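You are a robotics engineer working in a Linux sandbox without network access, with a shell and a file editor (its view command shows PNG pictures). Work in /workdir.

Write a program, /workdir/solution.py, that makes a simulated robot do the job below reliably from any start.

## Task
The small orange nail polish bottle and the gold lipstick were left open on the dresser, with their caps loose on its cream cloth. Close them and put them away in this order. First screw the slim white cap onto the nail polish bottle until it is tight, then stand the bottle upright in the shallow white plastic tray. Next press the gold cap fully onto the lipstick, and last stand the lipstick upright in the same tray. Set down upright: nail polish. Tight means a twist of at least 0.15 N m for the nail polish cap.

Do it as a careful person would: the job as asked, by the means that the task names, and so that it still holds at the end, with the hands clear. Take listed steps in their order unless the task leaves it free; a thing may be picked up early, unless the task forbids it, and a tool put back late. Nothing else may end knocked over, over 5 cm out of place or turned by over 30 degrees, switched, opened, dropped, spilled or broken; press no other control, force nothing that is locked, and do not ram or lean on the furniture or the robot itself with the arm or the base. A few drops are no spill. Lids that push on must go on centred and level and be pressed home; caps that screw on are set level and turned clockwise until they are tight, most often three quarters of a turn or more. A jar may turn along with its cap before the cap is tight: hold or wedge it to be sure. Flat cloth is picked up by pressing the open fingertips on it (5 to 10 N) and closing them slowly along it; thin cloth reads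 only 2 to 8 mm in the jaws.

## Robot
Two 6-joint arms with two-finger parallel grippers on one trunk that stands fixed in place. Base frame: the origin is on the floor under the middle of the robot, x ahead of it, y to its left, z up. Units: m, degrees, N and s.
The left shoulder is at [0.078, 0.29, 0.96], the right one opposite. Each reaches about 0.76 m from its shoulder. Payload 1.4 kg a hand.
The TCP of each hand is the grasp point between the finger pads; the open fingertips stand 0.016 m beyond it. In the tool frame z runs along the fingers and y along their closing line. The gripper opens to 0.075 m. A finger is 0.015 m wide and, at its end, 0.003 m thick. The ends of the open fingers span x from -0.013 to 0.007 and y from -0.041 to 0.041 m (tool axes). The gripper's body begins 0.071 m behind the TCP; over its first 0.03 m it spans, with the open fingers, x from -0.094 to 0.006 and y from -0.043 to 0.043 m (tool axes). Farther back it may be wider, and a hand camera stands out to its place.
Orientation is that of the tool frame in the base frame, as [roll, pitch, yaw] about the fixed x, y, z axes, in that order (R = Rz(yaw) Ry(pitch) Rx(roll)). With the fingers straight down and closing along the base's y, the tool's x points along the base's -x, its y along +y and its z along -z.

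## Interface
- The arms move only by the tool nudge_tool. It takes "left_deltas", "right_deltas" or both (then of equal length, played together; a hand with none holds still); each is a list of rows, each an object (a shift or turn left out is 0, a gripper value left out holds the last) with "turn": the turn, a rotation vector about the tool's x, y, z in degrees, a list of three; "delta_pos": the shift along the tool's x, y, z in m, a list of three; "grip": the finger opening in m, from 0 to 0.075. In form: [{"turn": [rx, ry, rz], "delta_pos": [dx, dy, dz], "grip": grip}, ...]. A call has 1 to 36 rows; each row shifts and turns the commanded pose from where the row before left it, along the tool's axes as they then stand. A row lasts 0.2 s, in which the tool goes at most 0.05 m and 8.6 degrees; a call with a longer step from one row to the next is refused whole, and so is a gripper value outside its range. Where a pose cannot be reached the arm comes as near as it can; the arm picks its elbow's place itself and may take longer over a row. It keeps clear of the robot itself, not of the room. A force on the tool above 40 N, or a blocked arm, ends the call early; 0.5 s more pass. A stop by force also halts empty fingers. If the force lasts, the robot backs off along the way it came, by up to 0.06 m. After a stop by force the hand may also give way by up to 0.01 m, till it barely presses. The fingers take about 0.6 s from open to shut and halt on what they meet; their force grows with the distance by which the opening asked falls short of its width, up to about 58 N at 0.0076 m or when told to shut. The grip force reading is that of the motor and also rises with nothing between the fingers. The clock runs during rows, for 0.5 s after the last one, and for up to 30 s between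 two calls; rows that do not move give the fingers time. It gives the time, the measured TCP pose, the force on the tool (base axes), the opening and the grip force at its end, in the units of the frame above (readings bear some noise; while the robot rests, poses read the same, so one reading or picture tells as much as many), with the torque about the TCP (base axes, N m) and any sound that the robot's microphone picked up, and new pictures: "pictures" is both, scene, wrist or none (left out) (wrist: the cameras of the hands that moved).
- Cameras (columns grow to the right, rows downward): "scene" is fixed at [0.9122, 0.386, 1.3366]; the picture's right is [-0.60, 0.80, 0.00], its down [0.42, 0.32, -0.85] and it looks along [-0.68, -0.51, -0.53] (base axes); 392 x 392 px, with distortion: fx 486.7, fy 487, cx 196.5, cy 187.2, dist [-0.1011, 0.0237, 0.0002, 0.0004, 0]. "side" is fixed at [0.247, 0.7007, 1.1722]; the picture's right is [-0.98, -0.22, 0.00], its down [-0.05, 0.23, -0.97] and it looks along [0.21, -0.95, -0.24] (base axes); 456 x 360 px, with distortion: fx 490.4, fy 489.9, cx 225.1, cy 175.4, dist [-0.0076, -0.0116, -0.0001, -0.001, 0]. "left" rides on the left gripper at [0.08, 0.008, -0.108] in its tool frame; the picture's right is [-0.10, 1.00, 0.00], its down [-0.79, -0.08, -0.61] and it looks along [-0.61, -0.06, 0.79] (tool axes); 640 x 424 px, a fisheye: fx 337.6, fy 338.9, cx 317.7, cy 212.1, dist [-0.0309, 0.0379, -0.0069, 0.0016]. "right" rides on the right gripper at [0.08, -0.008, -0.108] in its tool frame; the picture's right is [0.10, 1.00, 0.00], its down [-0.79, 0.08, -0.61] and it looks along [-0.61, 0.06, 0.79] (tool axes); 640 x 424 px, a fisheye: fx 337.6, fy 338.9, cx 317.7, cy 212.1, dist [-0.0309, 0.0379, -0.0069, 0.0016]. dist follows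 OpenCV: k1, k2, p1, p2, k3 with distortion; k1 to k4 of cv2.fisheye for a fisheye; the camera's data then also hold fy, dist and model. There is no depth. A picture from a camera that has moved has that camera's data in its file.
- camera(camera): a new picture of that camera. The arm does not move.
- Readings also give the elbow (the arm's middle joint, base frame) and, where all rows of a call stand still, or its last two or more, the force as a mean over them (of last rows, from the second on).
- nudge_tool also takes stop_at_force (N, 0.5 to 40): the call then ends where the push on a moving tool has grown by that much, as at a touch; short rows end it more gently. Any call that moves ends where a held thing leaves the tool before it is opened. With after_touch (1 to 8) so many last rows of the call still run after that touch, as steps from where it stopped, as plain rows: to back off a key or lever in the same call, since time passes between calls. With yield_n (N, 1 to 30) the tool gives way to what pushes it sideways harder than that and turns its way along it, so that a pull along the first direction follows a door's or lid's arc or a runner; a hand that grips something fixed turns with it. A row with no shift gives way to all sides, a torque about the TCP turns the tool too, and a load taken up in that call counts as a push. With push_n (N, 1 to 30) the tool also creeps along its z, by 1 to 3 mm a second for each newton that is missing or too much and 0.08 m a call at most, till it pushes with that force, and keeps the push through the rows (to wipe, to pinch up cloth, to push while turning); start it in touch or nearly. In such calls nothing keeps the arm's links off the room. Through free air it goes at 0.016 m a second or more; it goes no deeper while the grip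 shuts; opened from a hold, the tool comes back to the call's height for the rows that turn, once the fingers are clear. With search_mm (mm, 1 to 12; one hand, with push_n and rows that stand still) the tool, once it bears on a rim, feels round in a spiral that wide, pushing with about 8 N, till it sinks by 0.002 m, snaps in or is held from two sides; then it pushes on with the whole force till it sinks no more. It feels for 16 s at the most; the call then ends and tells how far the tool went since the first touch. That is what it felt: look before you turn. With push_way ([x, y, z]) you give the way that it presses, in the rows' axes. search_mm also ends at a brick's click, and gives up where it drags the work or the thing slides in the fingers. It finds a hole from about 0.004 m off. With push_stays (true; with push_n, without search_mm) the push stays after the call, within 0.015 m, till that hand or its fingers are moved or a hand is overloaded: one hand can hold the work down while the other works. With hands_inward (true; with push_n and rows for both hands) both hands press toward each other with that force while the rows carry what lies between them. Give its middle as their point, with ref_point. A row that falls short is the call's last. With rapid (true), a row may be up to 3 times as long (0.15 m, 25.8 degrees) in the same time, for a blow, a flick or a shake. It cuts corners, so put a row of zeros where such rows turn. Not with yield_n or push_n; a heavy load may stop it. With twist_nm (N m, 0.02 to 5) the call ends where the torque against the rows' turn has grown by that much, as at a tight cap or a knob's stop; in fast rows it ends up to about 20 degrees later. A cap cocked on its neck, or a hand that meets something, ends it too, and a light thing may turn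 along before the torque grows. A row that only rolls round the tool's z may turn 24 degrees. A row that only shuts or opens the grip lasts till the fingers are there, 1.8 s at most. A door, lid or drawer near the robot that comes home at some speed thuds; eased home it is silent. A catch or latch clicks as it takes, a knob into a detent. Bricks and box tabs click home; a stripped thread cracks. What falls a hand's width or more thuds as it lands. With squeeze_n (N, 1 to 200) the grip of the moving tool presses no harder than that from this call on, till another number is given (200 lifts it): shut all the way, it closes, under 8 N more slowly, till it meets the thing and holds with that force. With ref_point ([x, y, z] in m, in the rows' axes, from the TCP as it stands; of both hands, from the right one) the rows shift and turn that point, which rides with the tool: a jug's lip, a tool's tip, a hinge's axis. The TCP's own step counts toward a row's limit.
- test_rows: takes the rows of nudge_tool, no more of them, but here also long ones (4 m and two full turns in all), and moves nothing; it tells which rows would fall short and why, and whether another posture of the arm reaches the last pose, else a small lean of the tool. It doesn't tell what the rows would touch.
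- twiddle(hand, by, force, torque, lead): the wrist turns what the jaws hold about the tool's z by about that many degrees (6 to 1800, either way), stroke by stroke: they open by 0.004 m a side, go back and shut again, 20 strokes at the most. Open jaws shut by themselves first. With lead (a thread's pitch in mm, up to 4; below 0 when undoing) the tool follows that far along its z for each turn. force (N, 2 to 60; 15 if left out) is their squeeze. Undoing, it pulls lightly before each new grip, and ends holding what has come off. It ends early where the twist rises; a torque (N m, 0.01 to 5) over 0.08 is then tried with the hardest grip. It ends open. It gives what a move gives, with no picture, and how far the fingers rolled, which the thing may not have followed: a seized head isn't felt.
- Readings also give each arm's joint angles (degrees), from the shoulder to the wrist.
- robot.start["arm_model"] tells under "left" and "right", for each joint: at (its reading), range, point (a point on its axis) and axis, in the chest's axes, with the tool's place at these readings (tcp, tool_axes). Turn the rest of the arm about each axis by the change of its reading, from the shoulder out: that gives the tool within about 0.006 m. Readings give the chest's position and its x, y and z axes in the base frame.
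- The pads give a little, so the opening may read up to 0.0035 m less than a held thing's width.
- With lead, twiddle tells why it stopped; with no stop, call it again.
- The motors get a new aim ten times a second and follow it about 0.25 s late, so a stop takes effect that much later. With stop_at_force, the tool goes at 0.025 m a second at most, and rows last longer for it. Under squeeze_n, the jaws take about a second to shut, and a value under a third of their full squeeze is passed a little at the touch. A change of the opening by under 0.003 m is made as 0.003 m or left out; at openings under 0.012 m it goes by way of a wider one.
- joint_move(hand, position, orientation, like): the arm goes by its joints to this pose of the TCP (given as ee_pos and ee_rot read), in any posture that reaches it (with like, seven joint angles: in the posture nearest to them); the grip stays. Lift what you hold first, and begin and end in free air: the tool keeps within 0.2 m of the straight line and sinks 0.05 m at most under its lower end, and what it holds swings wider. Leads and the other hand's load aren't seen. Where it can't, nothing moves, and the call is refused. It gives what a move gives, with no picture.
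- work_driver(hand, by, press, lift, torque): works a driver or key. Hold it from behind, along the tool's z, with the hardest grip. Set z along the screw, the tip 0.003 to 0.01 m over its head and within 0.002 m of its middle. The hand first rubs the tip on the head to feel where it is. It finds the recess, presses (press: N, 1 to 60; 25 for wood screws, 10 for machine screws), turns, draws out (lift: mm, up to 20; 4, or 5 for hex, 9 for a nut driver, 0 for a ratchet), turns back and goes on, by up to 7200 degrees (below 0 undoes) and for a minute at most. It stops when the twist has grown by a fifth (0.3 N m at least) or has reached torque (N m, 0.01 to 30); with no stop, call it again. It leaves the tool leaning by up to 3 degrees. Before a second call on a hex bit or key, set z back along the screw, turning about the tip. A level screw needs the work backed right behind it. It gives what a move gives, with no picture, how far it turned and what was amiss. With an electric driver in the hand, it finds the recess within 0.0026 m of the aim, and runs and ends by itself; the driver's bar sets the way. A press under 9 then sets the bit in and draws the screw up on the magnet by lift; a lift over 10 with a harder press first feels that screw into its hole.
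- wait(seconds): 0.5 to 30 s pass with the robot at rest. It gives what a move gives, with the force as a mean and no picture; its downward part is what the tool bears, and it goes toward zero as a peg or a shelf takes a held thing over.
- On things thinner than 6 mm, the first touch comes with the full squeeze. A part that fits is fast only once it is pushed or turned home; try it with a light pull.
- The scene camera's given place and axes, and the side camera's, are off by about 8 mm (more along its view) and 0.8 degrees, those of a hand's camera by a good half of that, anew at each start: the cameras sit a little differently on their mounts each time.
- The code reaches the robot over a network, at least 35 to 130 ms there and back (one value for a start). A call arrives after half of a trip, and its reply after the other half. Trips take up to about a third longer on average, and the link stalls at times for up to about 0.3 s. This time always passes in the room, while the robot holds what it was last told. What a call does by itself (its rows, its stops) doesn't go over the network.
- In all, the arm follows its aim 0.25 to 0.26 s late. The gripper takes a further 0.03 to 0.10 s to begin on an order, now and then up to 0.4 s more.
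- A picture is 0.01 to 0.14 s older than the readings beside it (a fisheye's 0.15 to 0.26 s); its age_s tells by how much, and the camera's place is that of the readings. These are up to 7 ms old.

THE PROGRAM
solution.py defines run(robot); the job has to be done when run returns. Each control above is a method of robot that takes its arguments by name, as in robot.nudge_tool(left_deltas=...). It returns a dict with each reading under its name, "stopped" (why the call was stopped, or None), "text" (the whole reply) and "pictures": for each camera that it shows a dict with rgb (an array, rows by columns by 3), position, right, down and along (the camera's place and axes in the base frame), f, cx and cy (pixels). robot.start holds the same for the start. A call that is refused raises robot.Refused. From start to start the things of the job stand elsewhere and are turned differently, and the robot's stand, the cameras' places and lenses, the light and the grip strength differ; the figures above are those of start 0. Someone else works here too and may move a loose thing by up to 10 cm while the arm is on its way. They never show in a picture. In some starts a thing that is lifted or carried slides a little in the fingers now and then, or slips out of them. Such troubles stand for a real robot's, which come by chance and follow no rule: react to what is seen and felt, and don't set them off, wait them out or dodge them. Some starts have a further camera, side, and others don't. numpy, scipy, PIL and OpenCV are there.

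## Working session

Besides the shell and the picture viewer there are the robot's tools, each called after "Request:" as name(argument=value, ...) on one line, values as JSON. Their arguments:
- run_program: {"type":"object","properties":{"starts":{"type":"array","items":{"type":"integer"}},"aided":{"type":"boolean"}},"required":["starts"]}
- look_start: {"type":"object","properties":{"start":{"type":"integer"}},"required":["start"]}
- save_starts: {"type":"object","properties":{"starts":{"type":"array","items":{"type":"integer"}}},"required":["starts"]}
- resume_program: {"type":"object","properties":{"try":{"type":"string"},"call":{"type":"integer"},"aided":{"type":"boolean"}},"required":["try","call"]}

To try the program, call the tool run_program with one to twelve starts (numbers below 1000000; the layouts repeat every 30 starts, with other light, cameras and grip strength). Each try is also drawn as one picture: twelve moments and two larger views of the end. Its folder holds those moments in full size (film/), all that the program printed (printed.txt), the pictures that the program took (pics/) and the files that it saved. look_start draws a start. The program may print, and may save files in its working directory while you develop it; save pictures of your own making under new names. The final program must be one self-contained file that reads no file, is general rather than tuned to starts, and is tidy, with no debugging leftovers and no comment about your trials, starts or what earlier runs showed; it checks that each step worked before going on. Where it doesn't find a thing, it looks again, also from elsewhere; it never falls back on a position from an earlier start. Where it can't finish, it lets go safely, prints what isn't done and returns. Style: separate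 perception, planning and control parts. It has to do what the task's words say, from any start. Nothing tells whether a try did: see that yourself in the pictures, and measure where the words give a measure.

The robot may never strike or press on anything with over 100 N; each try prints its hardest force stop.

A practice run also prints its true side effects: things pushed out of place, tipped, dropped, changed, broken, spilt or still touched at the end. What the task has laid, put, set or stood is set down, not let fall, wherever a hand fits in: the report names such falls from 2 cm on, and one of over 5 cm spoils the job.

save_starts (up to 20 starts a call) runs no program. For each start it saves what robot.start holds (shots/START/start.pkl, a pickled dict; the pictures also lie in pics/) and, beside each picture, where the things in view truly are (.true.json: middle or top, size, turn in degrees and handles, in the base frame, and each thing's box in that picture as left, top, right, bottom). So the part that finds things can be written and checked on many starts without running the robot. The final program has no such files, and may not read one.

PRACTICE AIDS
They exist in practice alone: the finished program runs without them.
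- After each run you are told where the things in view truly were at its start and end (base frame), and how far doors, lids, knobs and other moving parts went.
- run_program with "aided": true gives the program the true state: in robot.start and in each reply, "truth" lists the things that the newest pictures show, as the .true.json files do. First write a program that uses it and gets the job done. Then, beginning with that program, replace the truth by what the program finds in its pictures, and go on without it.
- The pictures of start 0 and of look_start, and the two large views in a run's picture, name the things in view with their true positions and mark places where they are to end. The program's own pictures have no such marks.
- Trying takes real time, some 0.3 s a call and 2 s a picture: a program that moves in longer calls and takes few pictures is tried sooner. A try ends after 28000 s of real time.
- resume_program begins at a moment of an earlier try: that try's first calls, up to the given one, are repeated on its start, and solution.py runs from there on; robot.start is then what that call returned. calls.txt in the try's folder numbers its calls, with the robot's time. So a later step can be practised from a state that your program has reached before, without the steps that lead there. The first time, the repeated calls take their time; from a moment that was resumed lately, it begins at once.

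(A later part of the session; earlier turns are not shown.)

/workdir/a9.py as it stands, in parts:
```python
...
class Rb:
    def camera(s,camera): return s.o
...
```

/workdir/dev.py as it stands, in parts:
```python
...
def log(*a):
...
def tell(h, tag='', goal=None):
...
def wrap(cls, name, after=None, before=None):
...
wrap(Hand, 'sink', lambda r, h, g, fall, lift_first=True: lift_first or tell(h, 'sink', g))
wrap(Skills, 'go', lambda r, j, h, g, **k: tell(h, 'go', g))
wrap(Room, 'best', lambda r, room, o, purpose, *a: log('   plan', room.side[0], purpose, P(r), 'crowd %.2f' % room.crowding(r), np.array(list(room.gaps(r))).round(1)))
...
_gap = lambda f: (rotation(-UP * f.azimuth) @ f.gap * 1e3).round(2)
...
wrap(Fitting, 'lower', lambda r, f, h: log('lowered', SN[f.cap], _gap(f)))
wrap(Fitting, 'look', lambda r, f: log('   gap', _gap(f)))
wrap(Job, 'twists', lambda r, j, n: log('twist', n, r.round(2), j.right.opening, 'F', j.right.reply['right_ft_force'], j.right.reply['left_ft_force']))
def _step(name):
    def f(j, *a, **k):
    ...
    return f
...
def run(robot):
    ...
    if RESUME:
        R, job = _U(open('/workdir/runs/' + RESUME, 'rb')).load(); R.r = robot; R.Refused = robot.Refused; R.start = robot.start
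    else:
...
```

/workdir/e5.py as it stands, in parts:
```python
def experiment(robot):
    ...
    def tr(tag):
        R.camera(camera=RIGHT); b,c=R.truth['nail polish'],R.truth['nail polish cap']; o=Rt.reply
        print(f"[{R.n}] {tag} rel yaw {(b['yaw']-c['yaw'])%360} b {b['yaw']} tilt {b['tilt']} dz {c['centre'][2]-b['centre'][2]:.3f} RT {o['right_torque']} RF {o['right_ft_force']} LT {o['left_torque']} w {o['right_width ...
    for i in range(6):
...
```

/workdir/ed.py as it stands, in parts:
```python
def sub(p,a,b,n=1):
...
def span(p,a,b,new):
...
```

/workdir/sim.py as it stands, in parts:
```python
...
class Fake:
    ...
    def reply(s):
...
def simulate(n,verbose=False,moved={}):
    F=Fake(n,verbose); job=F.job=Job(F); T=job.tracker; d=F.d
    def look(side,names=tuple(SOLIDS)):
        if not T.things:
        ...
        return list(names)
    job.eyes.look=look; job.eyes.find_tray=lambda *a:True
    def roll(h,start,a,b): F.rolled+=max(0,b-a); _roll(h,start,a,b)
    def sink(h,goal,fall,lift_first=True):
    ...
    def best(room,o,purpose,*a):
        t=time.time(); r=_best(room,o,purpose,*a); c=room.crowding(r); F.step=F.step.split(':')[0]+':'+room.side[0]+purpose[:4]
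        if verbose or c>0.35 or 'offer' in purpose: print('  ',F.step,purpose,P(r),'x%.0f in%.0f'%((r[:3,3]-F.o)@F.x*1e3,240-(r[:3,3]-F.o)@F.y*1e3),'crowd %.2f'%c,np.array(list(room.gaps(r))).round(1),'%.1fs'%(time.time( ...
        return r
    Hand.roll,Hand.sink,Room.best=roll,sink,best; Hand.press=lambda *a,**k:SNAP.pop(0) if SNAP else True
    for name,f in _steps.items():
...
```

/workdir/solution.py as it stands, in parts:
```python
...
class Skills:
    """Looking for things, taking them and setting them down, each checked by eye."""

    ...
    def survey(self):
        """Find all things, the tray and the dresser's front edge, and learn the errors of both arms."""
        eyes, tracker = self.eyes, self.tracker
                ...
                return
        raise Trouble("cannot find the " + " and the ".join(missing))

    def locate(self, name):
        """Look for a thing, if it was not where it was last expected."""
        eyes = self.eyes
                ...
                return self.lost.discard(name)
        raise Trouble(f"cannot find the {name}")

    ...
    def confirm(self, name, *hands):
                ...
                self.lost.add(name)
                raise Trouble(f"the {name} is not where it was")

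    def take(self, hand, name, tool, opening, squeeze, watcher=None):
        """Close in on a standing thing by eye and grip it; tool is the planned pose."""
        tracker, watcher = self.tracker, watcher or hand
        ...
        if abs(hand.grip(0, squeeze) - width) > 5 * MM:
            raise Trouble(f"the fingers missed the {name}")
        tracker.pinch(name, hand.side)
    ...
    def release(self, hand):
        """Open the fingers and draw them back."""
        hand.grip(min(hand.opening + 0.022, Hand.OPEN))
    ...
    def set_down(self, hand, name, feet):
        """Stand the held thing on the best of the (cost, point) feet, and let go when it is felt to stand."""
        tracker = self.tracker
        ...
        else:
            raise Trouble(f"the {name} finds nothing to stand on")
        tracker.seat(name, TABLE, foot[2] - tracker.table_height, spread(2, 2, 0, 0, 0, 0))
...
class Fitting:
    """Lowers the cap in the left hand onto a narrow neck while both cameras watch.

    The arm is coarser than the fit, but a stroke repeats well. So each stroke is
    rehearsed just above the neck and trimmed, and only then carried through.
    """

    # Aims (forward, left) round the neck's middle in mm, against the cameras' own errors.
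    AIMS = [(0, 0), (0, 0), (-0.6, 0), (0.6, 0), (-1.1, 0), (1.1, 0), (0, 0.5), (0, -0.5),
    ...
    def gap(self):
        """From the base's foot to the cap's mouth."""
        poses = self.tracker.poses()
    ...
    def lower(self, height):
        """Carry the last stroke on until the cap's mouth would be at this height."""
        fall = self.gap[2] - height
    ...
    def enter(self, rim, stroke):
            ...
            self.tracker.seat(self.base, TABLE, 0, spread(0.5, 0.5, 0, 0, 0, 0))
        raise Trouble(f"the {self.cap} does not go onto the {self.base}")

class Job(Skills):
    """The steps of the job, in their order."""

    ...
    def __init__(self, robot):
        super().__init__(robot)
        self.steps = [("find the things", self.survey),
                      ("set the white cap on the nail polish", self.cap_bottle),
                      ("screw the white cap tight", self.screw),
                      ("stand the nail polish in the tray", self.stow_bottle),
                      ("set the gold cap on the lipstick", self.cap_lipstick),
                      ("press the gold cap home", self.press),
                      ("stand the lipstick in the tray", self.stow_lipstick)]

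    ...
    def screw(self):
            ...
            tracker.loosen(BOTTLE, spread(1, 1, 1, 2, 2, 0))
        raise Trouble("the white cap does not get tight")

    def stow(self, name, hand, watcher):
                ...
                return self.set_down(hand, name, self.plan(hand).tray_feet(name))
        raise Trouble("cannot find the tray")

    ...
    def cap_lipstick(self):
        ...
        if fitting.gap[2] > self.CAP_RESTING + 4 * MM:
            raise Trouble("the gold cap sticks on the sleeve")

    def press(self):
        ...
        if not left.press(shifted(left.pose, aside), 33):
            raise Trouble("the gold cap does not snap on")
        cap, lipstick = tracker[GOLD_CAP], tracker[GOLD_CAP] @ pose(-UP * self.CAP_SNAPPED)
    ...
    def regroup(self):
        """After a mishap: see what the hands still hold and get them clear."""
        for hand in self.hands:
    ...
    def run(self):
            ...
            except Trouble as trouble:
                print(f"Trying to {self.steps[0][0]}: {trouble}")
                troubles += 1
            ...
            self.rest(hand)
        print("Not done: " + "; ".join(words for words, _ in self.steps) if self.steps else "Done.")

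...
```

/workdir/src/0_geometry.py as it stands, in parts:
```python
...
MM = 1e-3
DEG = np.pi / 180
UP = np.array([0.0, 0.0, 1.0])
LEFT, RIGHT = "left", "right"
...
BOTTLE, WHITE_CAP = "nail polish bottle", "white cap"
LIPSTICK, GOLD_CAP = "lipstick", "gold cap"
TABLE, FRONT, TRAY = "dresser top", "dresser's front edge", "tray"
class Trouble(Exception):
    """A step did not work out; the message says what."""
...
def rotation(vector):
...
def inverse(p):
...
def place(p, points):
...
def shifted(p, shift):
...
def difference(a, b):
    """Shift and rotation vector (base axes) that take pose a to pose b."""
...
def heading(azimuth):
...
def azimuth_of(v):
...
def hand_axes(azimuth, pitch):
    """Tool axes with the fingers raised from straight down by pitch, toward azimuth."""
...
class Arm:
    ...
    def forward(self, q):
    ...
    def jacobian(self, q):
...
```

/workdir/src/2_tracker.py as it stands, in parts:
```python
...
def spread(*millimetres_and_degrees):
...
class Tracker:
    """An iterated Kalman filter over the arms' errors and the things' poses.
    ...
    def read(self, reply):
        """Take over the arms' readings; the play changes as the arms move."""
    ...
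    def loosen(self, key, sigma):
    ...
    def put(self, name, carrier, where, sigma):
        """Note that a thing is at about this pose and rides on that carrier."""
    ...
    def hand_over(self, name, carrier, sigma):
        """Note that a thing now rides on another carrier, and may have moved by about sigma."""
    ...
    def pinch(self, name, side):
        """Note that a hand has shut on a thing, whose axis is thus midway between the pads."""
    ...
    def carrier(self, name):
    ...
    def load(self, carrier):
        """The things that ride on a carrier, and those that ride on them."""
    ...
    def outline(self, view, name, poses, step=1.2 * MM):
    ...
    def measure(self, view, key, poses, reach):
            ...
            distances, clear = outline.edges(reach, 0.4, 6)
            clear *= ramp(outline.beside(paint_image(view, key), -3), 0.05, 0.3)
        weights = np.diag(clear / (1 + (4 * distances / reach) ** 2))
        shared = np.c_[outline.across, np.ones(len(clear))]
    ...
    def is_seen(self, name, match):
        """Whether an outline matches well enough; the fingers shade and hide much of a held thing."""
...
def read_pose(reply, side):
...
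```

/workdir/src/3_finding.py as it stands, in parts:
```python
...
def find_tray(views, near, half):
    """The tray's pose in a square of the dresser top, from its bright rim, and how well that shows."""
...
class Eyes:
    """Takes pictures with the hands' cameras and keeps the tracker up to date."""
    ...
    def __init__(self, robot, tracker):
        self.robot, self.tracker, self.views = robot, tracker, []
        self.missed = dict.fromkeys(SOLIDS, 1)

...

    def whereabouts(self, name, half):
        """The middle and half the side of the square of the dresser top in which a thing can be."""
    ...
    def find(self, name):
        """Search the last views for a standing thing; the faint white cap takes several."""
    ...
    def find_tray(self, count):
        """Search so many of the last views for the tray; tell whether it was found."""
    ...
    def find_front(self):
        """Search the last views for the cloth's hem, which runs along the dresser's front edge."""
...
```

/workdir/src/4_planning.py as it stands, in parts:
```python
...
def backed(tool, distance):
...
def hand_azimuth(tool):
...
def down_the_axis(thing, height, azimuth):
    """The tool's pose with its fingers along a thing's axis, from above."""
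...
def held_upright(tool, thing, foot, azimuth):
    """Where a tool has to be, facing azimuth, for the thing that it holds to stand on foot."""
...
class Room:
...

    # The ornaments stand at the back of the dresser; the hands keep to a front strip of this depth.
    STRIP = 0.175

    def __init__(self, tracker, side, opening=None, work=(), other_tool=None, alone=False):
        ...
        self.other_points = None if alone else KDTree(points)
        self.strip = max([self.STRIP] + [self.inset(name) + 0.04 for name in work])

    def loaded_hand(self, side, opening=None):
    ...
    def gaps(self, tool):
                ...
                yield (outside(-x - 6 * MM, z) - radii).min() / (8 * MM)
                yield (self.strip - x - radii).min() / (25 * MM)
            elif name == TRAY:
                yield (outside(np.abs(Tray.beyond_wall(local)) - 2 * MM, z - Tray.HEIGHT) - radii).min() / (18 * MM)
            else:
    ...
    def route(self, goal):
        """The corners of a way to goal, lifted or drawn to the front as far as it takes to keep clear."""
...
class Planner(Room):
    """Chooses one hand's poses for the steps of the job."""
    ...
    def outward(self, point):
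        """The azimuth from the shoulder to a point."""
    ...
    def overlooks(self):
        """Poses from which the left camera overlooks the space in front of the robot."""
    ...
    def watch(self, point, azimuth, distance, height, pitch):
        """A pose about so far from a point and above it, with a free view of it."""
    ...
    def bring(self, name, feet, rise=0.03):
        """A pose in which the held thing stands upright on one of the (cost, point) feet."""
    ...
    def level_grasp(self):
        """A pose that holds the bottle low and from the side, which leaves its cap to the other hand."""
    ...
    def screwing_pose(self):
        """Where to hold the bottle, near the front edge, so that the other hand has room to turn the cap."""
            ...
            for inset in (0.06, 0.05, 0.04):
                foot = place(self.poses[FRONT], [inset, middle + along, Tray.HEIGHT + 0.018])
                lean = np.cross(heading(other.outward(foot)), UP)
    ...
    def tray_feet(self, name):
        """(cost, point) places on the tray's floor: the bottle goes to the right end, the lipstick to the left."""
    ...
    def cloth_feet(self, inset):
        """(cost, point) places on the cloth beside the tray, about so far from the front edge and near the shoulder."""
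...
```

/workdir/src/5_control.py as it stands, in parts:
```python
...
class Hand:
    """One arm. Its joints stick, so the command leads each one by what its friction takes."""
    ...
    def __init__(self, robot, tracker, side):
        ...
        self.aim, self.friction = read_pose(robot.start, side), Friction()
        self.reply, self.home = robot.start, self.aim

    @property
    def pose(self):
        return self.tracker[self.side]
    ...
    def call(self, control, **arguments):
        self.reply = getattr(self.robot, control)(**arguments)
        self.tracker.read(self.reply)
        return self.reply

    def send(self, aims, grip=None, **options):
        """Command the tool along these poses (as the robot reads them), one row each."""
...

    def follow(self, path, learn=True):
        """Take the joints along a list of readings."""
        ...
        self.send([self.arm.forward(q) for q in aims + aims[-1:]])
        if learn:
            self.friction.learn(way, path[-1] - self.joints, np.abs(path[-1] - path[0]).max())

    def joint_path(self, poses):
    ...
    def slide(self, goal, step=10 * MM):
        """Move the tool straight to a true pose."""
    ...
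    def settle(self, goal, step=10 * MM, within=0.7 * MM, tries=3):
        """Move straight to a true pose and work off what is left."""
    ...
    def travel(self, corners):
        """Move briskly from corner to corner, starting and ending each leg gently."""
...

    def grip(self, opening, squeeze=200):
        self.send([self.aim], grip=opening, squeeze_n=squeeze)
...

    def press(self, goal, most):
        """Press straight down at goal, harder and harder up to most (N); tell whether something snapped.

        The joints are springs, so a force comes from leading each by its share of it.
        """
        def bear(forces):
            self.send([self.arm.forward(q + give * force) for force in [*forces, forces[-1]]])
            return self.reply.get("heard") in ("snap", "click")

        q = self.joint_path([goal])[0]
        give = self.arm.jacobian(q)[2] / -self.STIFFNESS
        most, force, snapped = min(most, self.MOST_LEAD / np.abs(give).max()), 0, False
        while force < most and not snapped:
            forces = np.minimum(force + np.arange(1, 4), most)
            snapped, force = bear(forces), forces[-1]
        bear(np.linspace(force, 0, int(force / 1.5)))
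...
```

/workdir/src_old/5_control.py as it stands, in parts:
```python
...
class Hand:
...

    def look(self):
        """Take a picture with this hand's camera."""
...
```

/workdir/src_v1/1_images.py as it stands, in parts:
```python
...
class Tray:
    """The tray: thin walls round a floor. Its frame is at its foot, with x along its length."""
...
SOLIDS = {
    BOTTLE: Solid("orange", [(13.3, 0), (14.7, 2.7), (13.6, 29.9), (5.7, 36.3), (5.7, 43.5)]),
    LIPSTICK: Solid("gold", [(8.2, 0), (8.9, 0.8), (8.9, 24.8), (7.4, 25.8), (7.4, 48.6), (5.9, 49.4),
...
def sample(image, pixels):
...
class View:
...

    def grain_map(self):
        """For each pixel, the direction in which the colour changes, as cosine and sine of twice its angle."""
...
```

```bash
cd /workdir && python3 - <<'EOF'
from ed import *
# ---- perception
sub('i','''    def grain_map(self):''','''    def fade_backdrop(self, backdrop):
        """Count nothing as white that an earlier view from the same place shows too."""
        change = cv2.GaussianBlur(np.log((self.rgb + 15) / (backdrop.rgb + 15)), (0, 0), 0.8)
        change = np.linalg.norm(change - np.median(change, axis=(0, 1)), axis=2)
        for paint in ("white", "pale"):
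            self.paints[paint] *= ramp(change, 0.06, 0.2)

    def grain_map(self):''')
sub('t','''    @property
    def solids(self):''','''    def allow_slide(self, name):
        """Note that a held thing may have slid between the pads, mostly downward, and turned on them."""
        seat, block = inverse(self[self.carrier(name)]) @ self[name], self.blocks[name]
        closing, grip = seat[1, :3], inverse(seat)[:3, 3]
        for motion in (np.r_[UP, 0, 0, 0] * 8 * MM, np.r_[np.cross(closing, UP), 0, 0, 0] * 4 * MM,
                       np.r_[np.cross(grip, closing), closing] * 5 * DEG):
            self.covariance[block, block] += np.outer(motion, motion)

    @property
    def solids(self):''')
sub('t','''            clear *= ramp(outline.beside(paint_image(view, key), -3), 0.05, 0.3)
        weights''','''            clear *= ramp(outline.beside(paint_image(view, key), -3), 0.05, 0.3)
        weights''')
span('f','    def look(self','    def whereabouts(','''    def look(self, side, names=tuple(SOLIDS), backdrop=None):
        """Take a picture and follow the named things in it; return those that were seen where expected."""
        tracker = self.tracker
        view = tracker.view(side, self.robot.camera(camera=side)["pictures"][side])
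        if backdrop:
            view.fade_backdrop(backdrop)
        self.views = [old for old in self.views[-3:] if np.linalg.norm(old.eye - view.eye) > 0.03] + [view]
        matches = tracker.follow(view, [name for name in names if name in tracker.things])
        for name, match in matches.items():
            self.missed[name] = 0 if tracker.is_seen(name, match) else self.missed[name] + 1
        return [name for name in matches if not self.missed[name]]

    def shows_neck(self):
        """Whether the top of the bottle's neck is bare in the last view."""
        view, top = self.views[-1], place(self.tracker[BOTTLE], UP * (SOLIDS[BOTTLE].height - 1 * MM))
        rim = [top + 5.7 * MM * heading(azimuth_of(view.eye - top) + angle) for angle in np.arange(-1, 2) * 40 * DEG]
        return sample(view.paints["orange"], view.project(np.array(rim))).max() > 0.6

    def find_missed(self):
        """Search the last views for the things that were missed; the faint white cap may be missed once."""
        for name in SOLIDS:
            if self.missed[name] > (name == WHITE_CAP) and self.tracker.things.get(name, [TABLE])[0] == TABLE:
                self.find(name)

''')
sub('f',"dict.fromkeys(SOLIDS, 1)","dict.fromkeys(SOLIDS, 2)")
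# ---- planning
sub('p','''    # The ornaments stand at the back of the dresser; the hands keep to a front strip of this depth.
''','''    # The ornaments stand at the back of the dresser. The hands keep to a front
    # strip of this depth, and to a bay round each thing that is farther back.
''')
sub('p','''        self.strip = max([self.STRIP] + [self.inset(name) + 0.04 for name in work])
''','''        self.places = [self.poses[name][:3, 3] for name in tracker.solids]
''')
sub('p','''                yield (self.strip - x - radii).min() / (25 * MM)
''','''                bays = [inset + 0.045 - np.maximum(np.abs(y - along) - 0.06, 0)
                        for inset, along, _ in place(frame, self.places)]
                yield (np.maximum(self.STRIP, np.max(bays, axis=0)) - x - radii).min() / (25 * MM)
''')
sub('p',"- 2 * MM, z - Tray.HEIGHT) - radii).min() / (18 * MM)","- 2 * MM, z - Tray.HEIGHT) - radii).min() / (24 * MM)")
sub('p',"Tray.HEIGHT + 0.018]","Tray.HEIGHT + 0.024]")
# ---- control
sub('c','''        self.tracker.read(self.reply)
        return self.reply
''','''        self.tracker.read(self.reply)
        self.snapped |= any(sound in str(self.reply.get("heard")) for sound in ("snap", "click"))
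        return self.reply
''')
sub('c',"        self.reply, self.home = robot.start, self.aim\n","        self.reply, self.home, self.snapped = robot.start, self.aim, False\n")
sub('c','''        if learn:
            self.friction.learn''','''        if np.abs(path[-1] - self.joints).max() > 3 * DEG:
            self.relax()
            raise Trouble(f"the {self.side} arm is held back")
        if learn:
            self.friction.learn''')
sub('c','''    def follow(self''','''    def relax(self):
        """Let the command start anew from where the arm is."""
        position, angles, joints = (self.reply[self.side + key] for key in ("_ee_pos", "_ee_rot", "_joint angles"))
        self.aim = read_pose(self.reply, self.side)
        self.call("joint_move", hand=self.side, position=list(position), orientation=list(angles), like=list(joints))

    def follow(self''')
span('c','    def press(','\n\n\n','''    def press(self, goal, most):
        """Press straight down at goal, harder and harder, until something snaps or the force is most (N).

        The joints are springs, so a force comes from leading each by its share of it.
        """
        def bear(forces):
            self.send([self.arm.forward(q + give * force) for force in [*forces, forces[-1]]])
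            return forces[-1]

        q = self.joint_path([goal])[0]
        give = self.arm.jacobian(q)[2] / -self.STIFFNESS
        most, force = min(most, self.MOST_LEAD / np.abs(give).max()), 0
        while force < most and not self.snapped:
            force = bear(np.minimum(force + np.arange(1, 4), most))
        bear(np.linspace(force, 0, int(force / 1.5) + 1))''')
EOF
cat > src/6_job.py <<'EOF'
# =============================================================================
# The job
# =============================================================================

class Skills:
    """Looking for things, taking them and setting them down, each checked by eye."""

    def __init__(self, robot):
        self.tracker = Tracker(robot.start)
        self.eyes = Eyes(robot, self.tracker)
        self.right, self.left = self.hands = [Hand(robot, self.tracker, side) for side in (RIGHT, LEFT)]
        self.lost = set()

    def plan(self, hand, **options):
        return Planner(self.tracker, hand.side, **options)

    def with_cap(self, name):
        return [name] + self.tracker.load(name)

    def holder(self, name):
        return next((hand for hand in self.hands if name in self.tracker.load(hand.side)), None)

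    def go(self, hand, goal):
        hand.travel(self.plan(hand).route(goal))
        for name in self.tracker.load(hand.side)[:1]:
            self.tracker.allow_slide(name)

    def rest(self, hand):
        if np.linalg.norm(difference(hand.pose, hand.home)[:3]) > 0.03:
            self.go(hand, hand.home)

    def survey(self):
        """Find all things, the tray and the dresser's front edge, and learn the errors of both arms."""
        eyes, tracker = self.eyes, self.tracker
        for count, goal in enumerate(self.plan(self.left).overlooks() * 2, 1):
            self.go(self.left, goal)
            eyes.look(LEFT)
            eyes.find_missed()
            if count >= 4 and tracker.solids:
                if TRAY not in tracker.things:
                    eyes.find_tray(4)
                if FRONT not in tracker.things:
                    eyes.find_front()
            missing = [name for name in (*SOLIDS, TRAY, FRONT) if name not in tracker.things]
            if not missing:
                planner, point = self.plan(self.right), tracker[BOTTLE][:3, 3]
                self.go(self.right, planner.watch(point, planner.outward(point), 0.19, 0.17, 20 * DEG))
                eyes.look(RIGHT)
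                return
        raise Trouble("cannot find the " + " and the ".join(missing))

    def locate(self, name):
        """Look for a thing, if it was not where it was last expected."""
        eyes = self.eyes
        if name not in self.lost:
            return
        eyes.views, eyes.missed[name] = [], 2
        self.rest(self.right)
        for goal in self.plan(self.left).overlooks():
            self.go(self.left, goal)
            eyes.look(LEFT)
            eyes.find_missed()
            if not eyes.missed[name]:
                return self.lost.discard(name)
        raise Trouble(f"cannot find the {name}")

    def sees(self, name, *hands):
        """Whether these hands' cameras show a thing, or the cap on it, where it is expected."""
        return bool({seen for hand in hands for seen in self.eyes.look(hand.side)} & set(self.with_cap(name)))

    def confirm(self, name, *hands):
        if not self.sees(name, *hands):
            self.tracker.loosen(name, spread(4, 4, 1, 1, 1, 0) * (self.tracker.carrier(name) not in SOLIDS))
            if not self.sees(name, *hands):
                self.lost.add(name)
                raise Trouble(f"the {name} is not where it was")

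    def take(self, hand, name, tool, opening, squeeze, watcher=None):
        """Close in on a standing thing by eye and grip it; tool is the planned pose."""
        tracker, watcher = self.tracker, watcher or hand
        grasp = inverse(tracker[name]) @ tool
        hand.grip(opening)
        self.go(hand, shifted(backed(tool, Planner.STAND_OFF), UP * 0.015))
        for distance, step in ((0.03, 10 * MM), (0, 5 * MM)):
            self.confirm(name, watcher)
            hand.settle(backed(tracker[name] @ grasp, distance), step, 1 * MM, 2)
        self.eyes.look(watcher.side)
        if np.linalg.norm(difference(hand.pose, tracker[name] @ grasp)[:3]) > 1.2 * MM:
            hand.settle(tracker[name] @ grasp, 5 * MM, 1 * MM)
        self.shut(hand, name, squeeze)
        tracker.pinch(name, hand.side)
        self.eyes.look(watcher.side)

    def shut(self, hand, name, squeeze):
        if not -7 * MM < hand.grip(0, squeeze) - 2 * SOLIDS[name].radius < 4 * MM:
            raise Trouble(f"the fingers missed the {name}")

    def pick(self, hand, name, height, pitch, squeeze, then_to=None):
        self.locate(name)
        opening = 2 * SOLIDS[name].radius + 0.022
        tool = self.plan(hand, opening=opening, work=self.with_cap(name)).grasp(name, height, pitch, then_to)
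        self.take(hand, name, tool, opening, squeeze)
        hand.lift(0.02)

    def release(self, hand):
        """Open the fingers and draw them back."""
        hand.grip(min(hand.opening + 0.022, Hand.OPEN))
        hand.travel([shifted(backed(hand.pose, 0.04), UP * 0.005)])

    def set_down(self, hand, name, feet):
        """Stand the held thing on the best of the (cost, point) feet, and let go when it is felt to stand."""
        tracker = self.tracker
        tool = self.plan(hand).bring(name, feet)
        foot, azimuth = (tool @ inverse(hand.pose) @ tracker[name])[:3, 3], hand_azimuth(tool)
        self.go(hand, shifted(tool, UP * 0.03))
        self.confirm(name, hand, *(other for other in self.hands if other is not hand))
        hand.settle(held_upright(hand.pose, tracker[name], foot + UP * 0.012, azimuth), 5 * MM, 1.5 * MM, 2)
        goal = hand.pose
        for fall in (0.015, 0.004, 0.004, 0.004):
            goal = shifted(goal, -UP * fall)
            hand.sink(goal, fall, lift_first=False)
            if hand.pose[2, 3] - goal[2, 3] > 3 * MM:
                break
        else:
            raise Trouble(f"the {name} finds nothing to stand on")
        tracker.seat(name, TABLE, foot[2] - tracker.table_height, spread(2, 2, 0, 0, 0, 0))
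        tracker.loosen(name, spread(0, 0, 1.5, 0, 0, 0))
        self.release(hand)
        self.confirm(name, hand)


class Fitting:
    """Lowers the cap in the left hand onto a narrow neck while both cameras watch.

    The arm is coarser than the fit, but a stroke repeats well. So each stroke is
    rehearsed just above the neck and trimmed, and only then carried through.
    """

    # Aims (forward, left) round the neck's middle in mm, against the cameras' own errors.
    AIMS = [(-0.2, 0), (-0.6, 0), (-1, 0), (0.4, 0), (-0.3, 0.5), (-0.3, -0.5), (-1.4, 0), (0.9, 0),
            (-0.9, 0.5), (-0.9, -0.5), (0.3, 0.5), (0.3, -0.5), (-1.9, 0), (1.4, 0)]

    def __init__(self, skills, cap, base, rim):
        """Bring the cap over its base, whose rim is at this height, with the right camera looking on."""
        self.skills, self.eyes, self.tracker, self.hand = skills, skills.eyes, skills.tracker, skills.left
        self.cap, self.base, self.rim, self.trim, self.goal = cap, base, rim, np.zeros(3), None
        skills.locate(base)
        foot = self.tracker[base][:3, 3]
        above = foot + UP * (SOLIDS[base].height + 0.025)
        tool = skills.plan(self.hand, work=[base], alone=True).bring(cap, [(0, above)], -0.025)
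        self.azimuth = hand_azimuth(tool)
        skills.go(skills.right, skills.plan(skills.right, other_tool=shifted(tool, -UP * 0.03)).watch(
            foot + UP * rim, self.azimuth + 75 * DEG, 0.1, 0.04, 48 * DEG))
        skills.confirm(base, skills.right)
        self.backdrops = {RIGHT: self.eyes.views[-1], LEFT: None}
        skills.go(self.hand, tool)
        self.look()

    @property
    def gap(self):
        """From the base's foot to the cap's mouth."""
        poses = self.tracker.poses()
        return poses[self.cap][:3, 3] - poses[self.base][:3, 3]

    def look(self):
        """Follow the cap and its base with both cameras; tell whether the bottle's neck is bare."""
        unseen, bare = {self.base, self.cap}, False
        for side, backdrop in self.backdrops.items():
            unseen -= set(self.eyes.look(side, (self.base, self.cap), backdrop))
            bare |= self.base == BOTTLE and self.eyes.shows_neck()
        if unseen:
            self.skills.lost |= unseen - {self.cap}
            raise Trouble(f"the {unseen.pop()} is not where it was")
        return bare

    def rehearse(self, gap, stroke, within):
        for count in range(7):
            foot = self.tracker[self.base][:3, 3] + gap + self.trim
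            self.goal = held_upright(self.hand.pose, self.tracker[self.cap], foot, self.azimuth)
            self.hand.sink(self.goal, stroke)
            if not count:
                self.look()
            miss = self.gap - gap
            self.trim -= max(0.9 / (count + 1), 0.35) * np.clip(miss, -3 * MM, 3 * MM)
            if np.linalg.norm(miss[:2]) < within and abs(miss[2]) < 1.5 * MM:
                break

    def lower(self, height):
        """Carry the last stroke on until the cap's mouth would be at this height."""
        fall = self.gap[2] - height
        self.goal = shifted(self.goal, -UP * fall)
        self.hand.sink(self.goal, fall, lift_first=False)

    def enter(self, stroke):
        """Get the cap's mouth past the rim."""
        for aim in self.AIMS:
            self.rehearse(rotation(UP * self.azimuth) @ [*aim, 2.5] * MM + UP * self.rim, stroke, 0.55 * MM)
            self.lower(self.rim - 4.5 * MM)
            self.tracker.loosen(self.base, spread(1, 1, 0.1, 1, 1, 0))
            if not self.look() and self.gap[2] < self.rim - 2 * MM:
                return
            self.tracker.seat(self.base, TABLE, 0, spread(0.5, 0.5, 0, 0, 0, 0))
            self.tracker.loosen(self.cap, spread(1, 1, 1.5, 0, 0, 0))
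        raise Trouble(f"the {self.cap} does not go onto the {self.base}")


class Job(Skills):
    """The steps of the job, in their order."""

    CAP_SET_ON = 0.0394
    SLEEVE_RIM, CAP_RESTING, CAP_SNAPPED = 0.0495, 0.0275, 0.0263
    # The task's 0.15 N m, plus the wrist's own friction and a margin for the readings' errors.
    TIGHT = 0.15 + 0.06 + 0.07

    def __init__(self, robot):
        super().__init__(robot)
        self.steps = [("find the things", self.survey),
                      ("set the white cap on the nail polish", self.cap_bottle),
                      ("screw the white cap tight", self.screw),
                      ("stand the nail polish in the tray", self.stow_bottle),
                      ("set the gold cap on the lipstick", self.cap_lipstick),
                      ("press the gold cap home", self.press),
                      ("stand the lipstick in the tray", self.stow_lipstick)]

    def cap_bottle(self):
        tracker = self.tracker
        if not self.holder(WHITE_CAP):
            self.pick(self.left, WHITE_CAP, 0.026, 42 * DEG, 30, place(tracker[BOTTLE], UP * 0.1))
        Fitting(self, WHITE_CAP, BOTTLE, SOLIDS[BOTTLE].height).enter(12 * MM)
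        tracker.seat(BOTTLE, TABLE, 0, spread(1, 1, 0, 0, 0, 0))
        tracker.put(WHITE_CAP, BOTTLE, shifted(tracker[BOTTLE], UP * self.CAP_SET_ON), spread(0.1, 0.1, 1, 0.3, 0.3, 0.1))
        self.release(self.left)
        self.confirm(WHITE_CAP, *self.hands)

    def twist(self, readings):
        """The twist (N m) that the right hand puts on the cap, as a mean of so many readings."""
        replies = [self.right.reply] + [self.right.call("wait", seconds=0.5) for _ in range(readings - 1)]
        return np.mean([reply["right_torque"] for reply in replies], axis=0) @ self.tracker[BOTTLE][:3, 2]

    def quarter_turn(self):
        """Turn the gripped cap clockwise, in shorter steps as it gets stiff; tell whether it is tight."""
        right, start, angle, twist = self.right, self.right.pose, 0, self.TIGHT
        while angle < 85 * DEG:
            step = 7.5 * DEG if twist > 0.5 * self.TIGHT or angle > 80 * DEG else 15 * DEG
            right.roll(start, angle, angle + step)
            angle, twist = angle + step, self.twist(1)
            if twist > 0.8 * self.TIGHT and self.twist(5) > self.TIGHT:
                return True
        right.grip(0.03)
        right.roll(start, angle, 0)
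        return False

    def screw(self):
        """Hold the bottle in the left hand and turn the cap with the right."""
        tracker, left, right = self.tracker, self.left, self.right
        if not self.holder(BOTTLE):
            self.locate(BOTTLE)
            tool = self.plan(left, opening=0.047, work=(BOTTLE, WHITE_CAP), alone=True).level_grasp()
            self.go(right, self.plan(right, other_tool=shifted(tool, UP * 0.05)).watch(
                place(tracker[BOTTLE], UP * 0.035), hand_azimuth(tool) + 100 * DEG, 0.12, 0.07, 45 * DEG))
            self.take(left, BOTTLE, tool, 0.047, 55, watcher=right)
            left.lift(0.02)
        tool = self.plan(left, alone=True).screwing_pose()
        azimuth = hand_azimuth(tool) + 90 * DEG
        right.grip(0.03)
        self.go(right, pose(tool[:3, 3] + UP * 0.14 - heading(azimuth) * 0.06, hand_axes(azimuth, 20 * DEG)))
        self.go(left, tool)
        self.confirm(BOTTLE, left, right)
        height = np.clip(0.007 + place(inverse(tracker[BOTTLE]), left.pose[:3, 3])[2], 0.025, 0.038)
        right.settle(down_the_axis(tracker[WHITE_CAP], 0.057, azimuth), within=1.5 * MM, tries=2)
        for _ in range(10):
            self.confirm(BOTTLE, left, right)
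            right.settle(down_the_axis(tracker[WHITE_CAP], height, azimuth), 5 * MM, 1 * MM)
            self.shut(right, WHITE_CAP, 45)
            tracker.loosen(WHITE_CAP, spread(0, 0, 1, 0, 0, 0))
            tracker.loosen(BOTTLE, spread(1, 1, 1, 2, 2, 0))
            if self.quarter_turn():
                return
        raise Trouble("the white cap does not get tight")

    def stow(self, name, hand, watcher):
        """Stand the held thing in the tray, which the other hand's camera looks for anew."""
        for turn in np.array([0, 25, -25]) * DEG:
            middle = self.tracker[TRAY][:3, 3]
            tool = self.plan(hand, alone=True).bring(name, self.plan(hand).tray_feet(name))
            planner = self.plan(watcher, other_tool=shifted(tool, UP * 0.03))
            self.go(watcher, planner.watch(middle + UP * Tray.HEIGHT, planner.outward(middle) + turn, 0.13, 0.12, 30 * DEG))
            self.eyes.look(watcher.side)
            if self.eyes.find_tray(1 + (turn != 0)):
                return self.set_down(hand, name, self.plan(hand).tray_feet(name))
        raise Trouble("cannot find the tray")

    def stow_bottle(self):
        tracker, left, right = self.tracker, self.left, self.right
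        if self.holder(BOTTLE) is left:
            right.grip(0.03)
            right.slide(backed(right.pose, 0.035))
            bottle = tracker[BOTTLE]
            left.settle(held_upright(left.pose, bottle, bottle[:3, 3], hand_azimuth(left.pose)), within=2 * MM, tries=1)
            tool = self.plan(right, opening=0.036, alone=True).grasp(WHITE_CAP, 0.022, 0, place(tracker[TRAY], UP * 0.07))
            grasp = inverse(tracker[BOTTLE]) @ tool
            right.settle(backed(tool, 0.035), within=2 * MM, tries=1)
            self.confirm(BOTTLE, left, right)
            right.settle(tracker[BOTTLE] @ grasp, 5 * MM, 1 * MM)
            self.shut(right, WHITE_CAP, 35)
            tracker.hand_over(BOTTLE, RIGHT, spread(1.5, 1.5, 1, 2, 2, 0.1))
            self.release(left)
            self.confirm(BOTTLE, right, left)
        left.grip(Hand.OPEN)
        self.stow(BOTTLE, right, left)

    def cap_lipstick(self):
        tracker = self.tracker
        self.right.grip(Hand.OPEN)
        if not self.holder(GOLD_CAP):
            self.pick(self.left, GOLD_CAP, 0.034, 40 * DEG, 50, place(tracker[LIPSTICK], UP * 0.135))
        fitting = Fitting(self, GOLD_CAP, LIPSTICK, self.SLEEVE_RIM)
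        fitting.rehearse(UP * (SOLIDS[LIPSTICK].height + 3 * MM), 8 * MM, 0.8 * MM)
        fitting.lower(self.SLEEVE_RIM + 7 * MM)
        fitting.enter(6 * MM)
        fitting.lower(self.CAP_RESTING - 2 * MM)
        fitting.look()
        if fitting.gap[2] > self.CAP_RESTING + 4 * MM:
            raise Trouble("the gold cap sticks on the sleeve")

    def press_cap(self):
        aside = (self.tracker[LIPSTICK] - self.tracker[GOLD_CAP])[:3, 3] * [1, 1, 0]
        self.left.press(shifted(self.left.pose, aside), 35)

    def draw_near(self):
        """Slide the lipstick by its cap toward the arm and take the cap from above, for a firmer press."""
        tracker, left = self.tracker, self.left
        planner = self.plan(left, work=[LIPSTICK])
        tool = planner.bring(GOLD_CAP, [(cost, foot + UP * (self.CAP_RESTING + 4 * MM))
                                        for cost, foot in planner.cloth_feet(0.08)])
        left.lift(4 * MM)
        left.slide(tool, 3 * MM)
        tracker.put(LIPSTICK, TABLE, pose([*tracker[GOLD_CAP][:2, 3], tracker.table_height]), spread(2, 2, 0.3, 2, 2, 0.1))
        self.confirm(LIPSTICK, left)
        fall = tracker[GOLD_CAP][2, 3] - tracker.table_height - self.CAP_RESTING + 1 * MM
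        left.sink(shifted(left.pose, -UP * fall), fall, lift_first=False)
        left.grip(0.04)
        tracker.seat(LIPSTICK, TABLE, 0, spread(1, 1, 0, 0, 0, 0))
        tracker.put(GOLD_CAP, LIPSTICK, shifted(tracker[LIPSTICK], UP * self.CAP_RESTING), spread(0.3, 0.3, 0.5, 1, 1, 0.1))
        planner = self.plan(left, work=[LIPSTICK, GOLD_CAP])
        self.take(left, GOLD_CAP, planner.grasp(GOLD_CAP, 0.032, 28 * DEG, place(tracker[TRAY], UP * 0.1)), 0.04, 55)

    def press(self):
        tracker, left = self.tracker, self.left
        self.rest(self.right)
        self.press_cap()
        if not left.snapped:
            self.draw_near()
            self.press_cap()
        if not left.snapped:
            raise Trouble("the gold cap does not snap on")
        cap, lipstick = tracker[GOLD_CAP], tracker[GOLD_CAP] @ pose(-UP * self.CAP_SNAPPED)
        tracker.put(LIPSTICK, LEFT, lipstick, spread(1.5, 1.5, 1.5, 2, 2, 0.1))
        tracker.put(GOLD_CAP, LIPSTICK, cap, spread(0.1, 0.1, 0.5, 0.1, 0.1, 0.1))
        left.lift(0.02)

    def stow_lipstick(self):
        self.stow(LIPSTICK, self.left, self.right)

    def regroup(self):
        """After a mishap: see what the hands still hold and get them clear."""
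        for hand in self.hands:
            if hand.opening < 0.006:
                for name in self.tracker.load(hand.side)[:1]:
                    self.tracker.seat(name, TABLE, 0, spread(2, 2, 0, 0, 0, 0))
                    self.lost.add(name)
            if self.tracker.load(hand.side):
                hand.lift(0.03)
            elif hand.pose[2, 3] < self.tracker.table_height + 0.1:
                self.release(hand)

    def run(self):
        troubles = 0
        while self.steps and troubles < 3:
            try:
                self.steps[0][1]()
                self.steps.pop(0)
                troubles = 0
            except Trouble as trouble:
                print(f"Trying to {self.steps[0][0]}: {trouble}")
                troubles += 1
                self.regroup()
        for hand in self.hands:
            self.rest(hand)
        print("Not done: " + "; ".join(words for words, _ in self.steps) if self.steps else "Done.")


def run(robot):
    Job(robot).run()


EOF
python3 - <<'EOF'
import sys; sys.path.insert(0,'/workdir')
from ed import *
sub('c','''    def grip(self''','''    def lift(self, rise):
        self.travel([shifted(self.pose, UP * rise)])

    def grip(self''')
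span('dev.py',"wrap(Job, 'twists'","def _step","wrap(Job, 'twist', lambda r, j, n: log('twist', n, '%.2f %.2f' % (r, -j.tracker[BOTTLE][:3, 2] @ j.right.reply['left_torque']), j.right.opening))\n")
sub('dev.py',"lambda r, f: log('   gap', _gap(f))","lambda r, f: log('   gap', _gap(f))  or r and log('   bare')")
sub('dev.py',"lambda r, j, h, g, **k: tell(h, 'go', g)","lambda r, j, h, g: tell(h, 'go', g)")
sub('sim.py',"def look(side,names=tuple(SOLIDS)):","def look(side,names=tuple(SOLIDS),b=None):")
sub('sim.py',"job.eyes.look=look;","job.eyes.look=look; job.eyes.views=[None]; job.eyes.shows_neck=lambda:False;")
sub('sim.py',"Hand.press=lambda *a,**k:SNAP.pop(0) if SNAP else True","Hand.press=lambda h,*a,**k:setattr(h,'snapped',SNAP.pop(0) if SNAP else True)")
sub('sim.py'," or 'offer' in purpose","")
EOF
tail -5 src/5_control.py | cat -A | cut -c1-80; export OMP_NUM_THREADS=1; python3 sim.py 3 v nosnap | cut -c1-170
```

```text
        while force < most and not self.snapped:$
            force = bear(np.minimum(force + np.arange(1, 4), most))$
        bear(np.linspace(force, 0, int(force / 1.5) + 1))$
$
$
   survey:rlook look on (305 -152 972 az31 p20) x-16 in39 crowd 0.00 [11.4 20.  13.7 20.5  5.  19.1  3.2  8.9  4.6] 0.0s
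   cap_bottle:ltake take the white cap (599 51 828 az-25 p42) x340 in66 crowd 0.00 [ 5.6  8.1  3.8  5.2  1.2  4.2 14.8  5.4] 0.0s
   cap_bottle:lbrin bring the white cap to its place (468 -54 906 az-41 p42) x172 in65 crowd 0.00 [ 5.9 10.   2.4  9.8  5.2 10.3] 0.0s
   cap_bottle:rlook look on (373 -118 885 az34 p48) x58 in56 crowd 0.00 [ 5.5  8.5 15.2  1.4  8.5  2.5  4.7  1. ] 0.0s
   screw:lhold hold the bottle (466 -47 817 az-73 p85) x175 in59 crowd 0.11 [ 5.3  8.7  0.8  0.7  5.9 10.9] 0.0s
   screw:rlook look on (361 -108 907 az27 p45) x55 in40 crowd 0.00 [ 6.2  6.   9.4 16.   2.5 11.1  3.4  4.9  2. ] 0.0s
   screw:loffe offer the cap (353 -119 876 az-63 p85) x42 in43 crowd 0.00 [10.2 16.2  1.   6.6  4.4  5.3] 0.3s
   stow_bottle:rtake take the white cap (356 -125 922 az31 p0) x41 in50 crowd 0.00 [ 8.9 14.2  2.9 13.1  3.  10.1] 0.0s
   stow_bottle:rbrin bring the nail polish bottle to its place (351 -174 877 az23 p0) x6 in85 crowd 0.00 [ 7.7 14.5  1.3  1.7  0.9  8.8] 0.0s
   stow_bottle:llook look on (303 -46 957 az-55 p30) x49 in-45 crowd 0.00 [13.8 18.1  5.2 17.8  6.9  7.9  1.6] 0.0s
   stow_bottle:rbrin bring the nail polish bottle to its place (351 -174 877 az23 p0) x6 in85 crowd 0.00 [ 7.7 14.5  1.3  1.7  0.9  8.8  1.4] 0.1s
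   cap_lipstick:ltake take the gold cap (661 -26 836 az-28 p52) x340 in165 crowd 0.00 [13.4 13.8  4.8  5.4  2.3  0.9 17.9  3.7] 0.1s
   cap_lipstick:lbrin bring the gold cap to its place (566 -130 937 az-40 p52) x201 in186 crowd 0.00 [ 8.7  8.3  3.8 12.6  1.2 14.8] 0.0s
   cap_lipstick:rlook look on (389 -163 891 az11 p48) x42 in101 crowd 0.00 [2.8 2.2 9.  1.6 9.2 1.3 4.8 1.8] 0.1s
   press:lbrin bring the gold cap to its place (491 -54 877 az-39 p52) x190 in80 crowd 0.00 [ 8.   7.7  2.3  5.2  5.4 10.3  3. ] 0.0s
   press:ltake take the gold cap (491 -54 861 az-39 p28) x190 in80 crowd 0.00 [ 7.5  7.4  1.7  5.3  1.5 11.4  3. ] 0.0s
   stow_lipstick:lbrin bring the lipstick to its place (405 -130 874 az-51 p28) x76 in85 crowd 0.00 [2.5 2.4 1.6 1.7 1.6 8.6] 0.1s
   stow_lipstick:rlook look on (260 -207 957 az25 p30) x-86 in53 crowd 0.00 [ 6.8  5.9  4.5 17.2  2.7  6.9  2.1] 0.0s
   stow_lipstick:lbrin bring the lipstick to its place (405 -130 874 az-51 p28) x76 in85 crowd 0.00 [2.5 2.4 1.6 1.7 1.6 8.6 1.7] 0.1s
Done.
3 t237 hand 3(stow_lipstick:lbrin)
```

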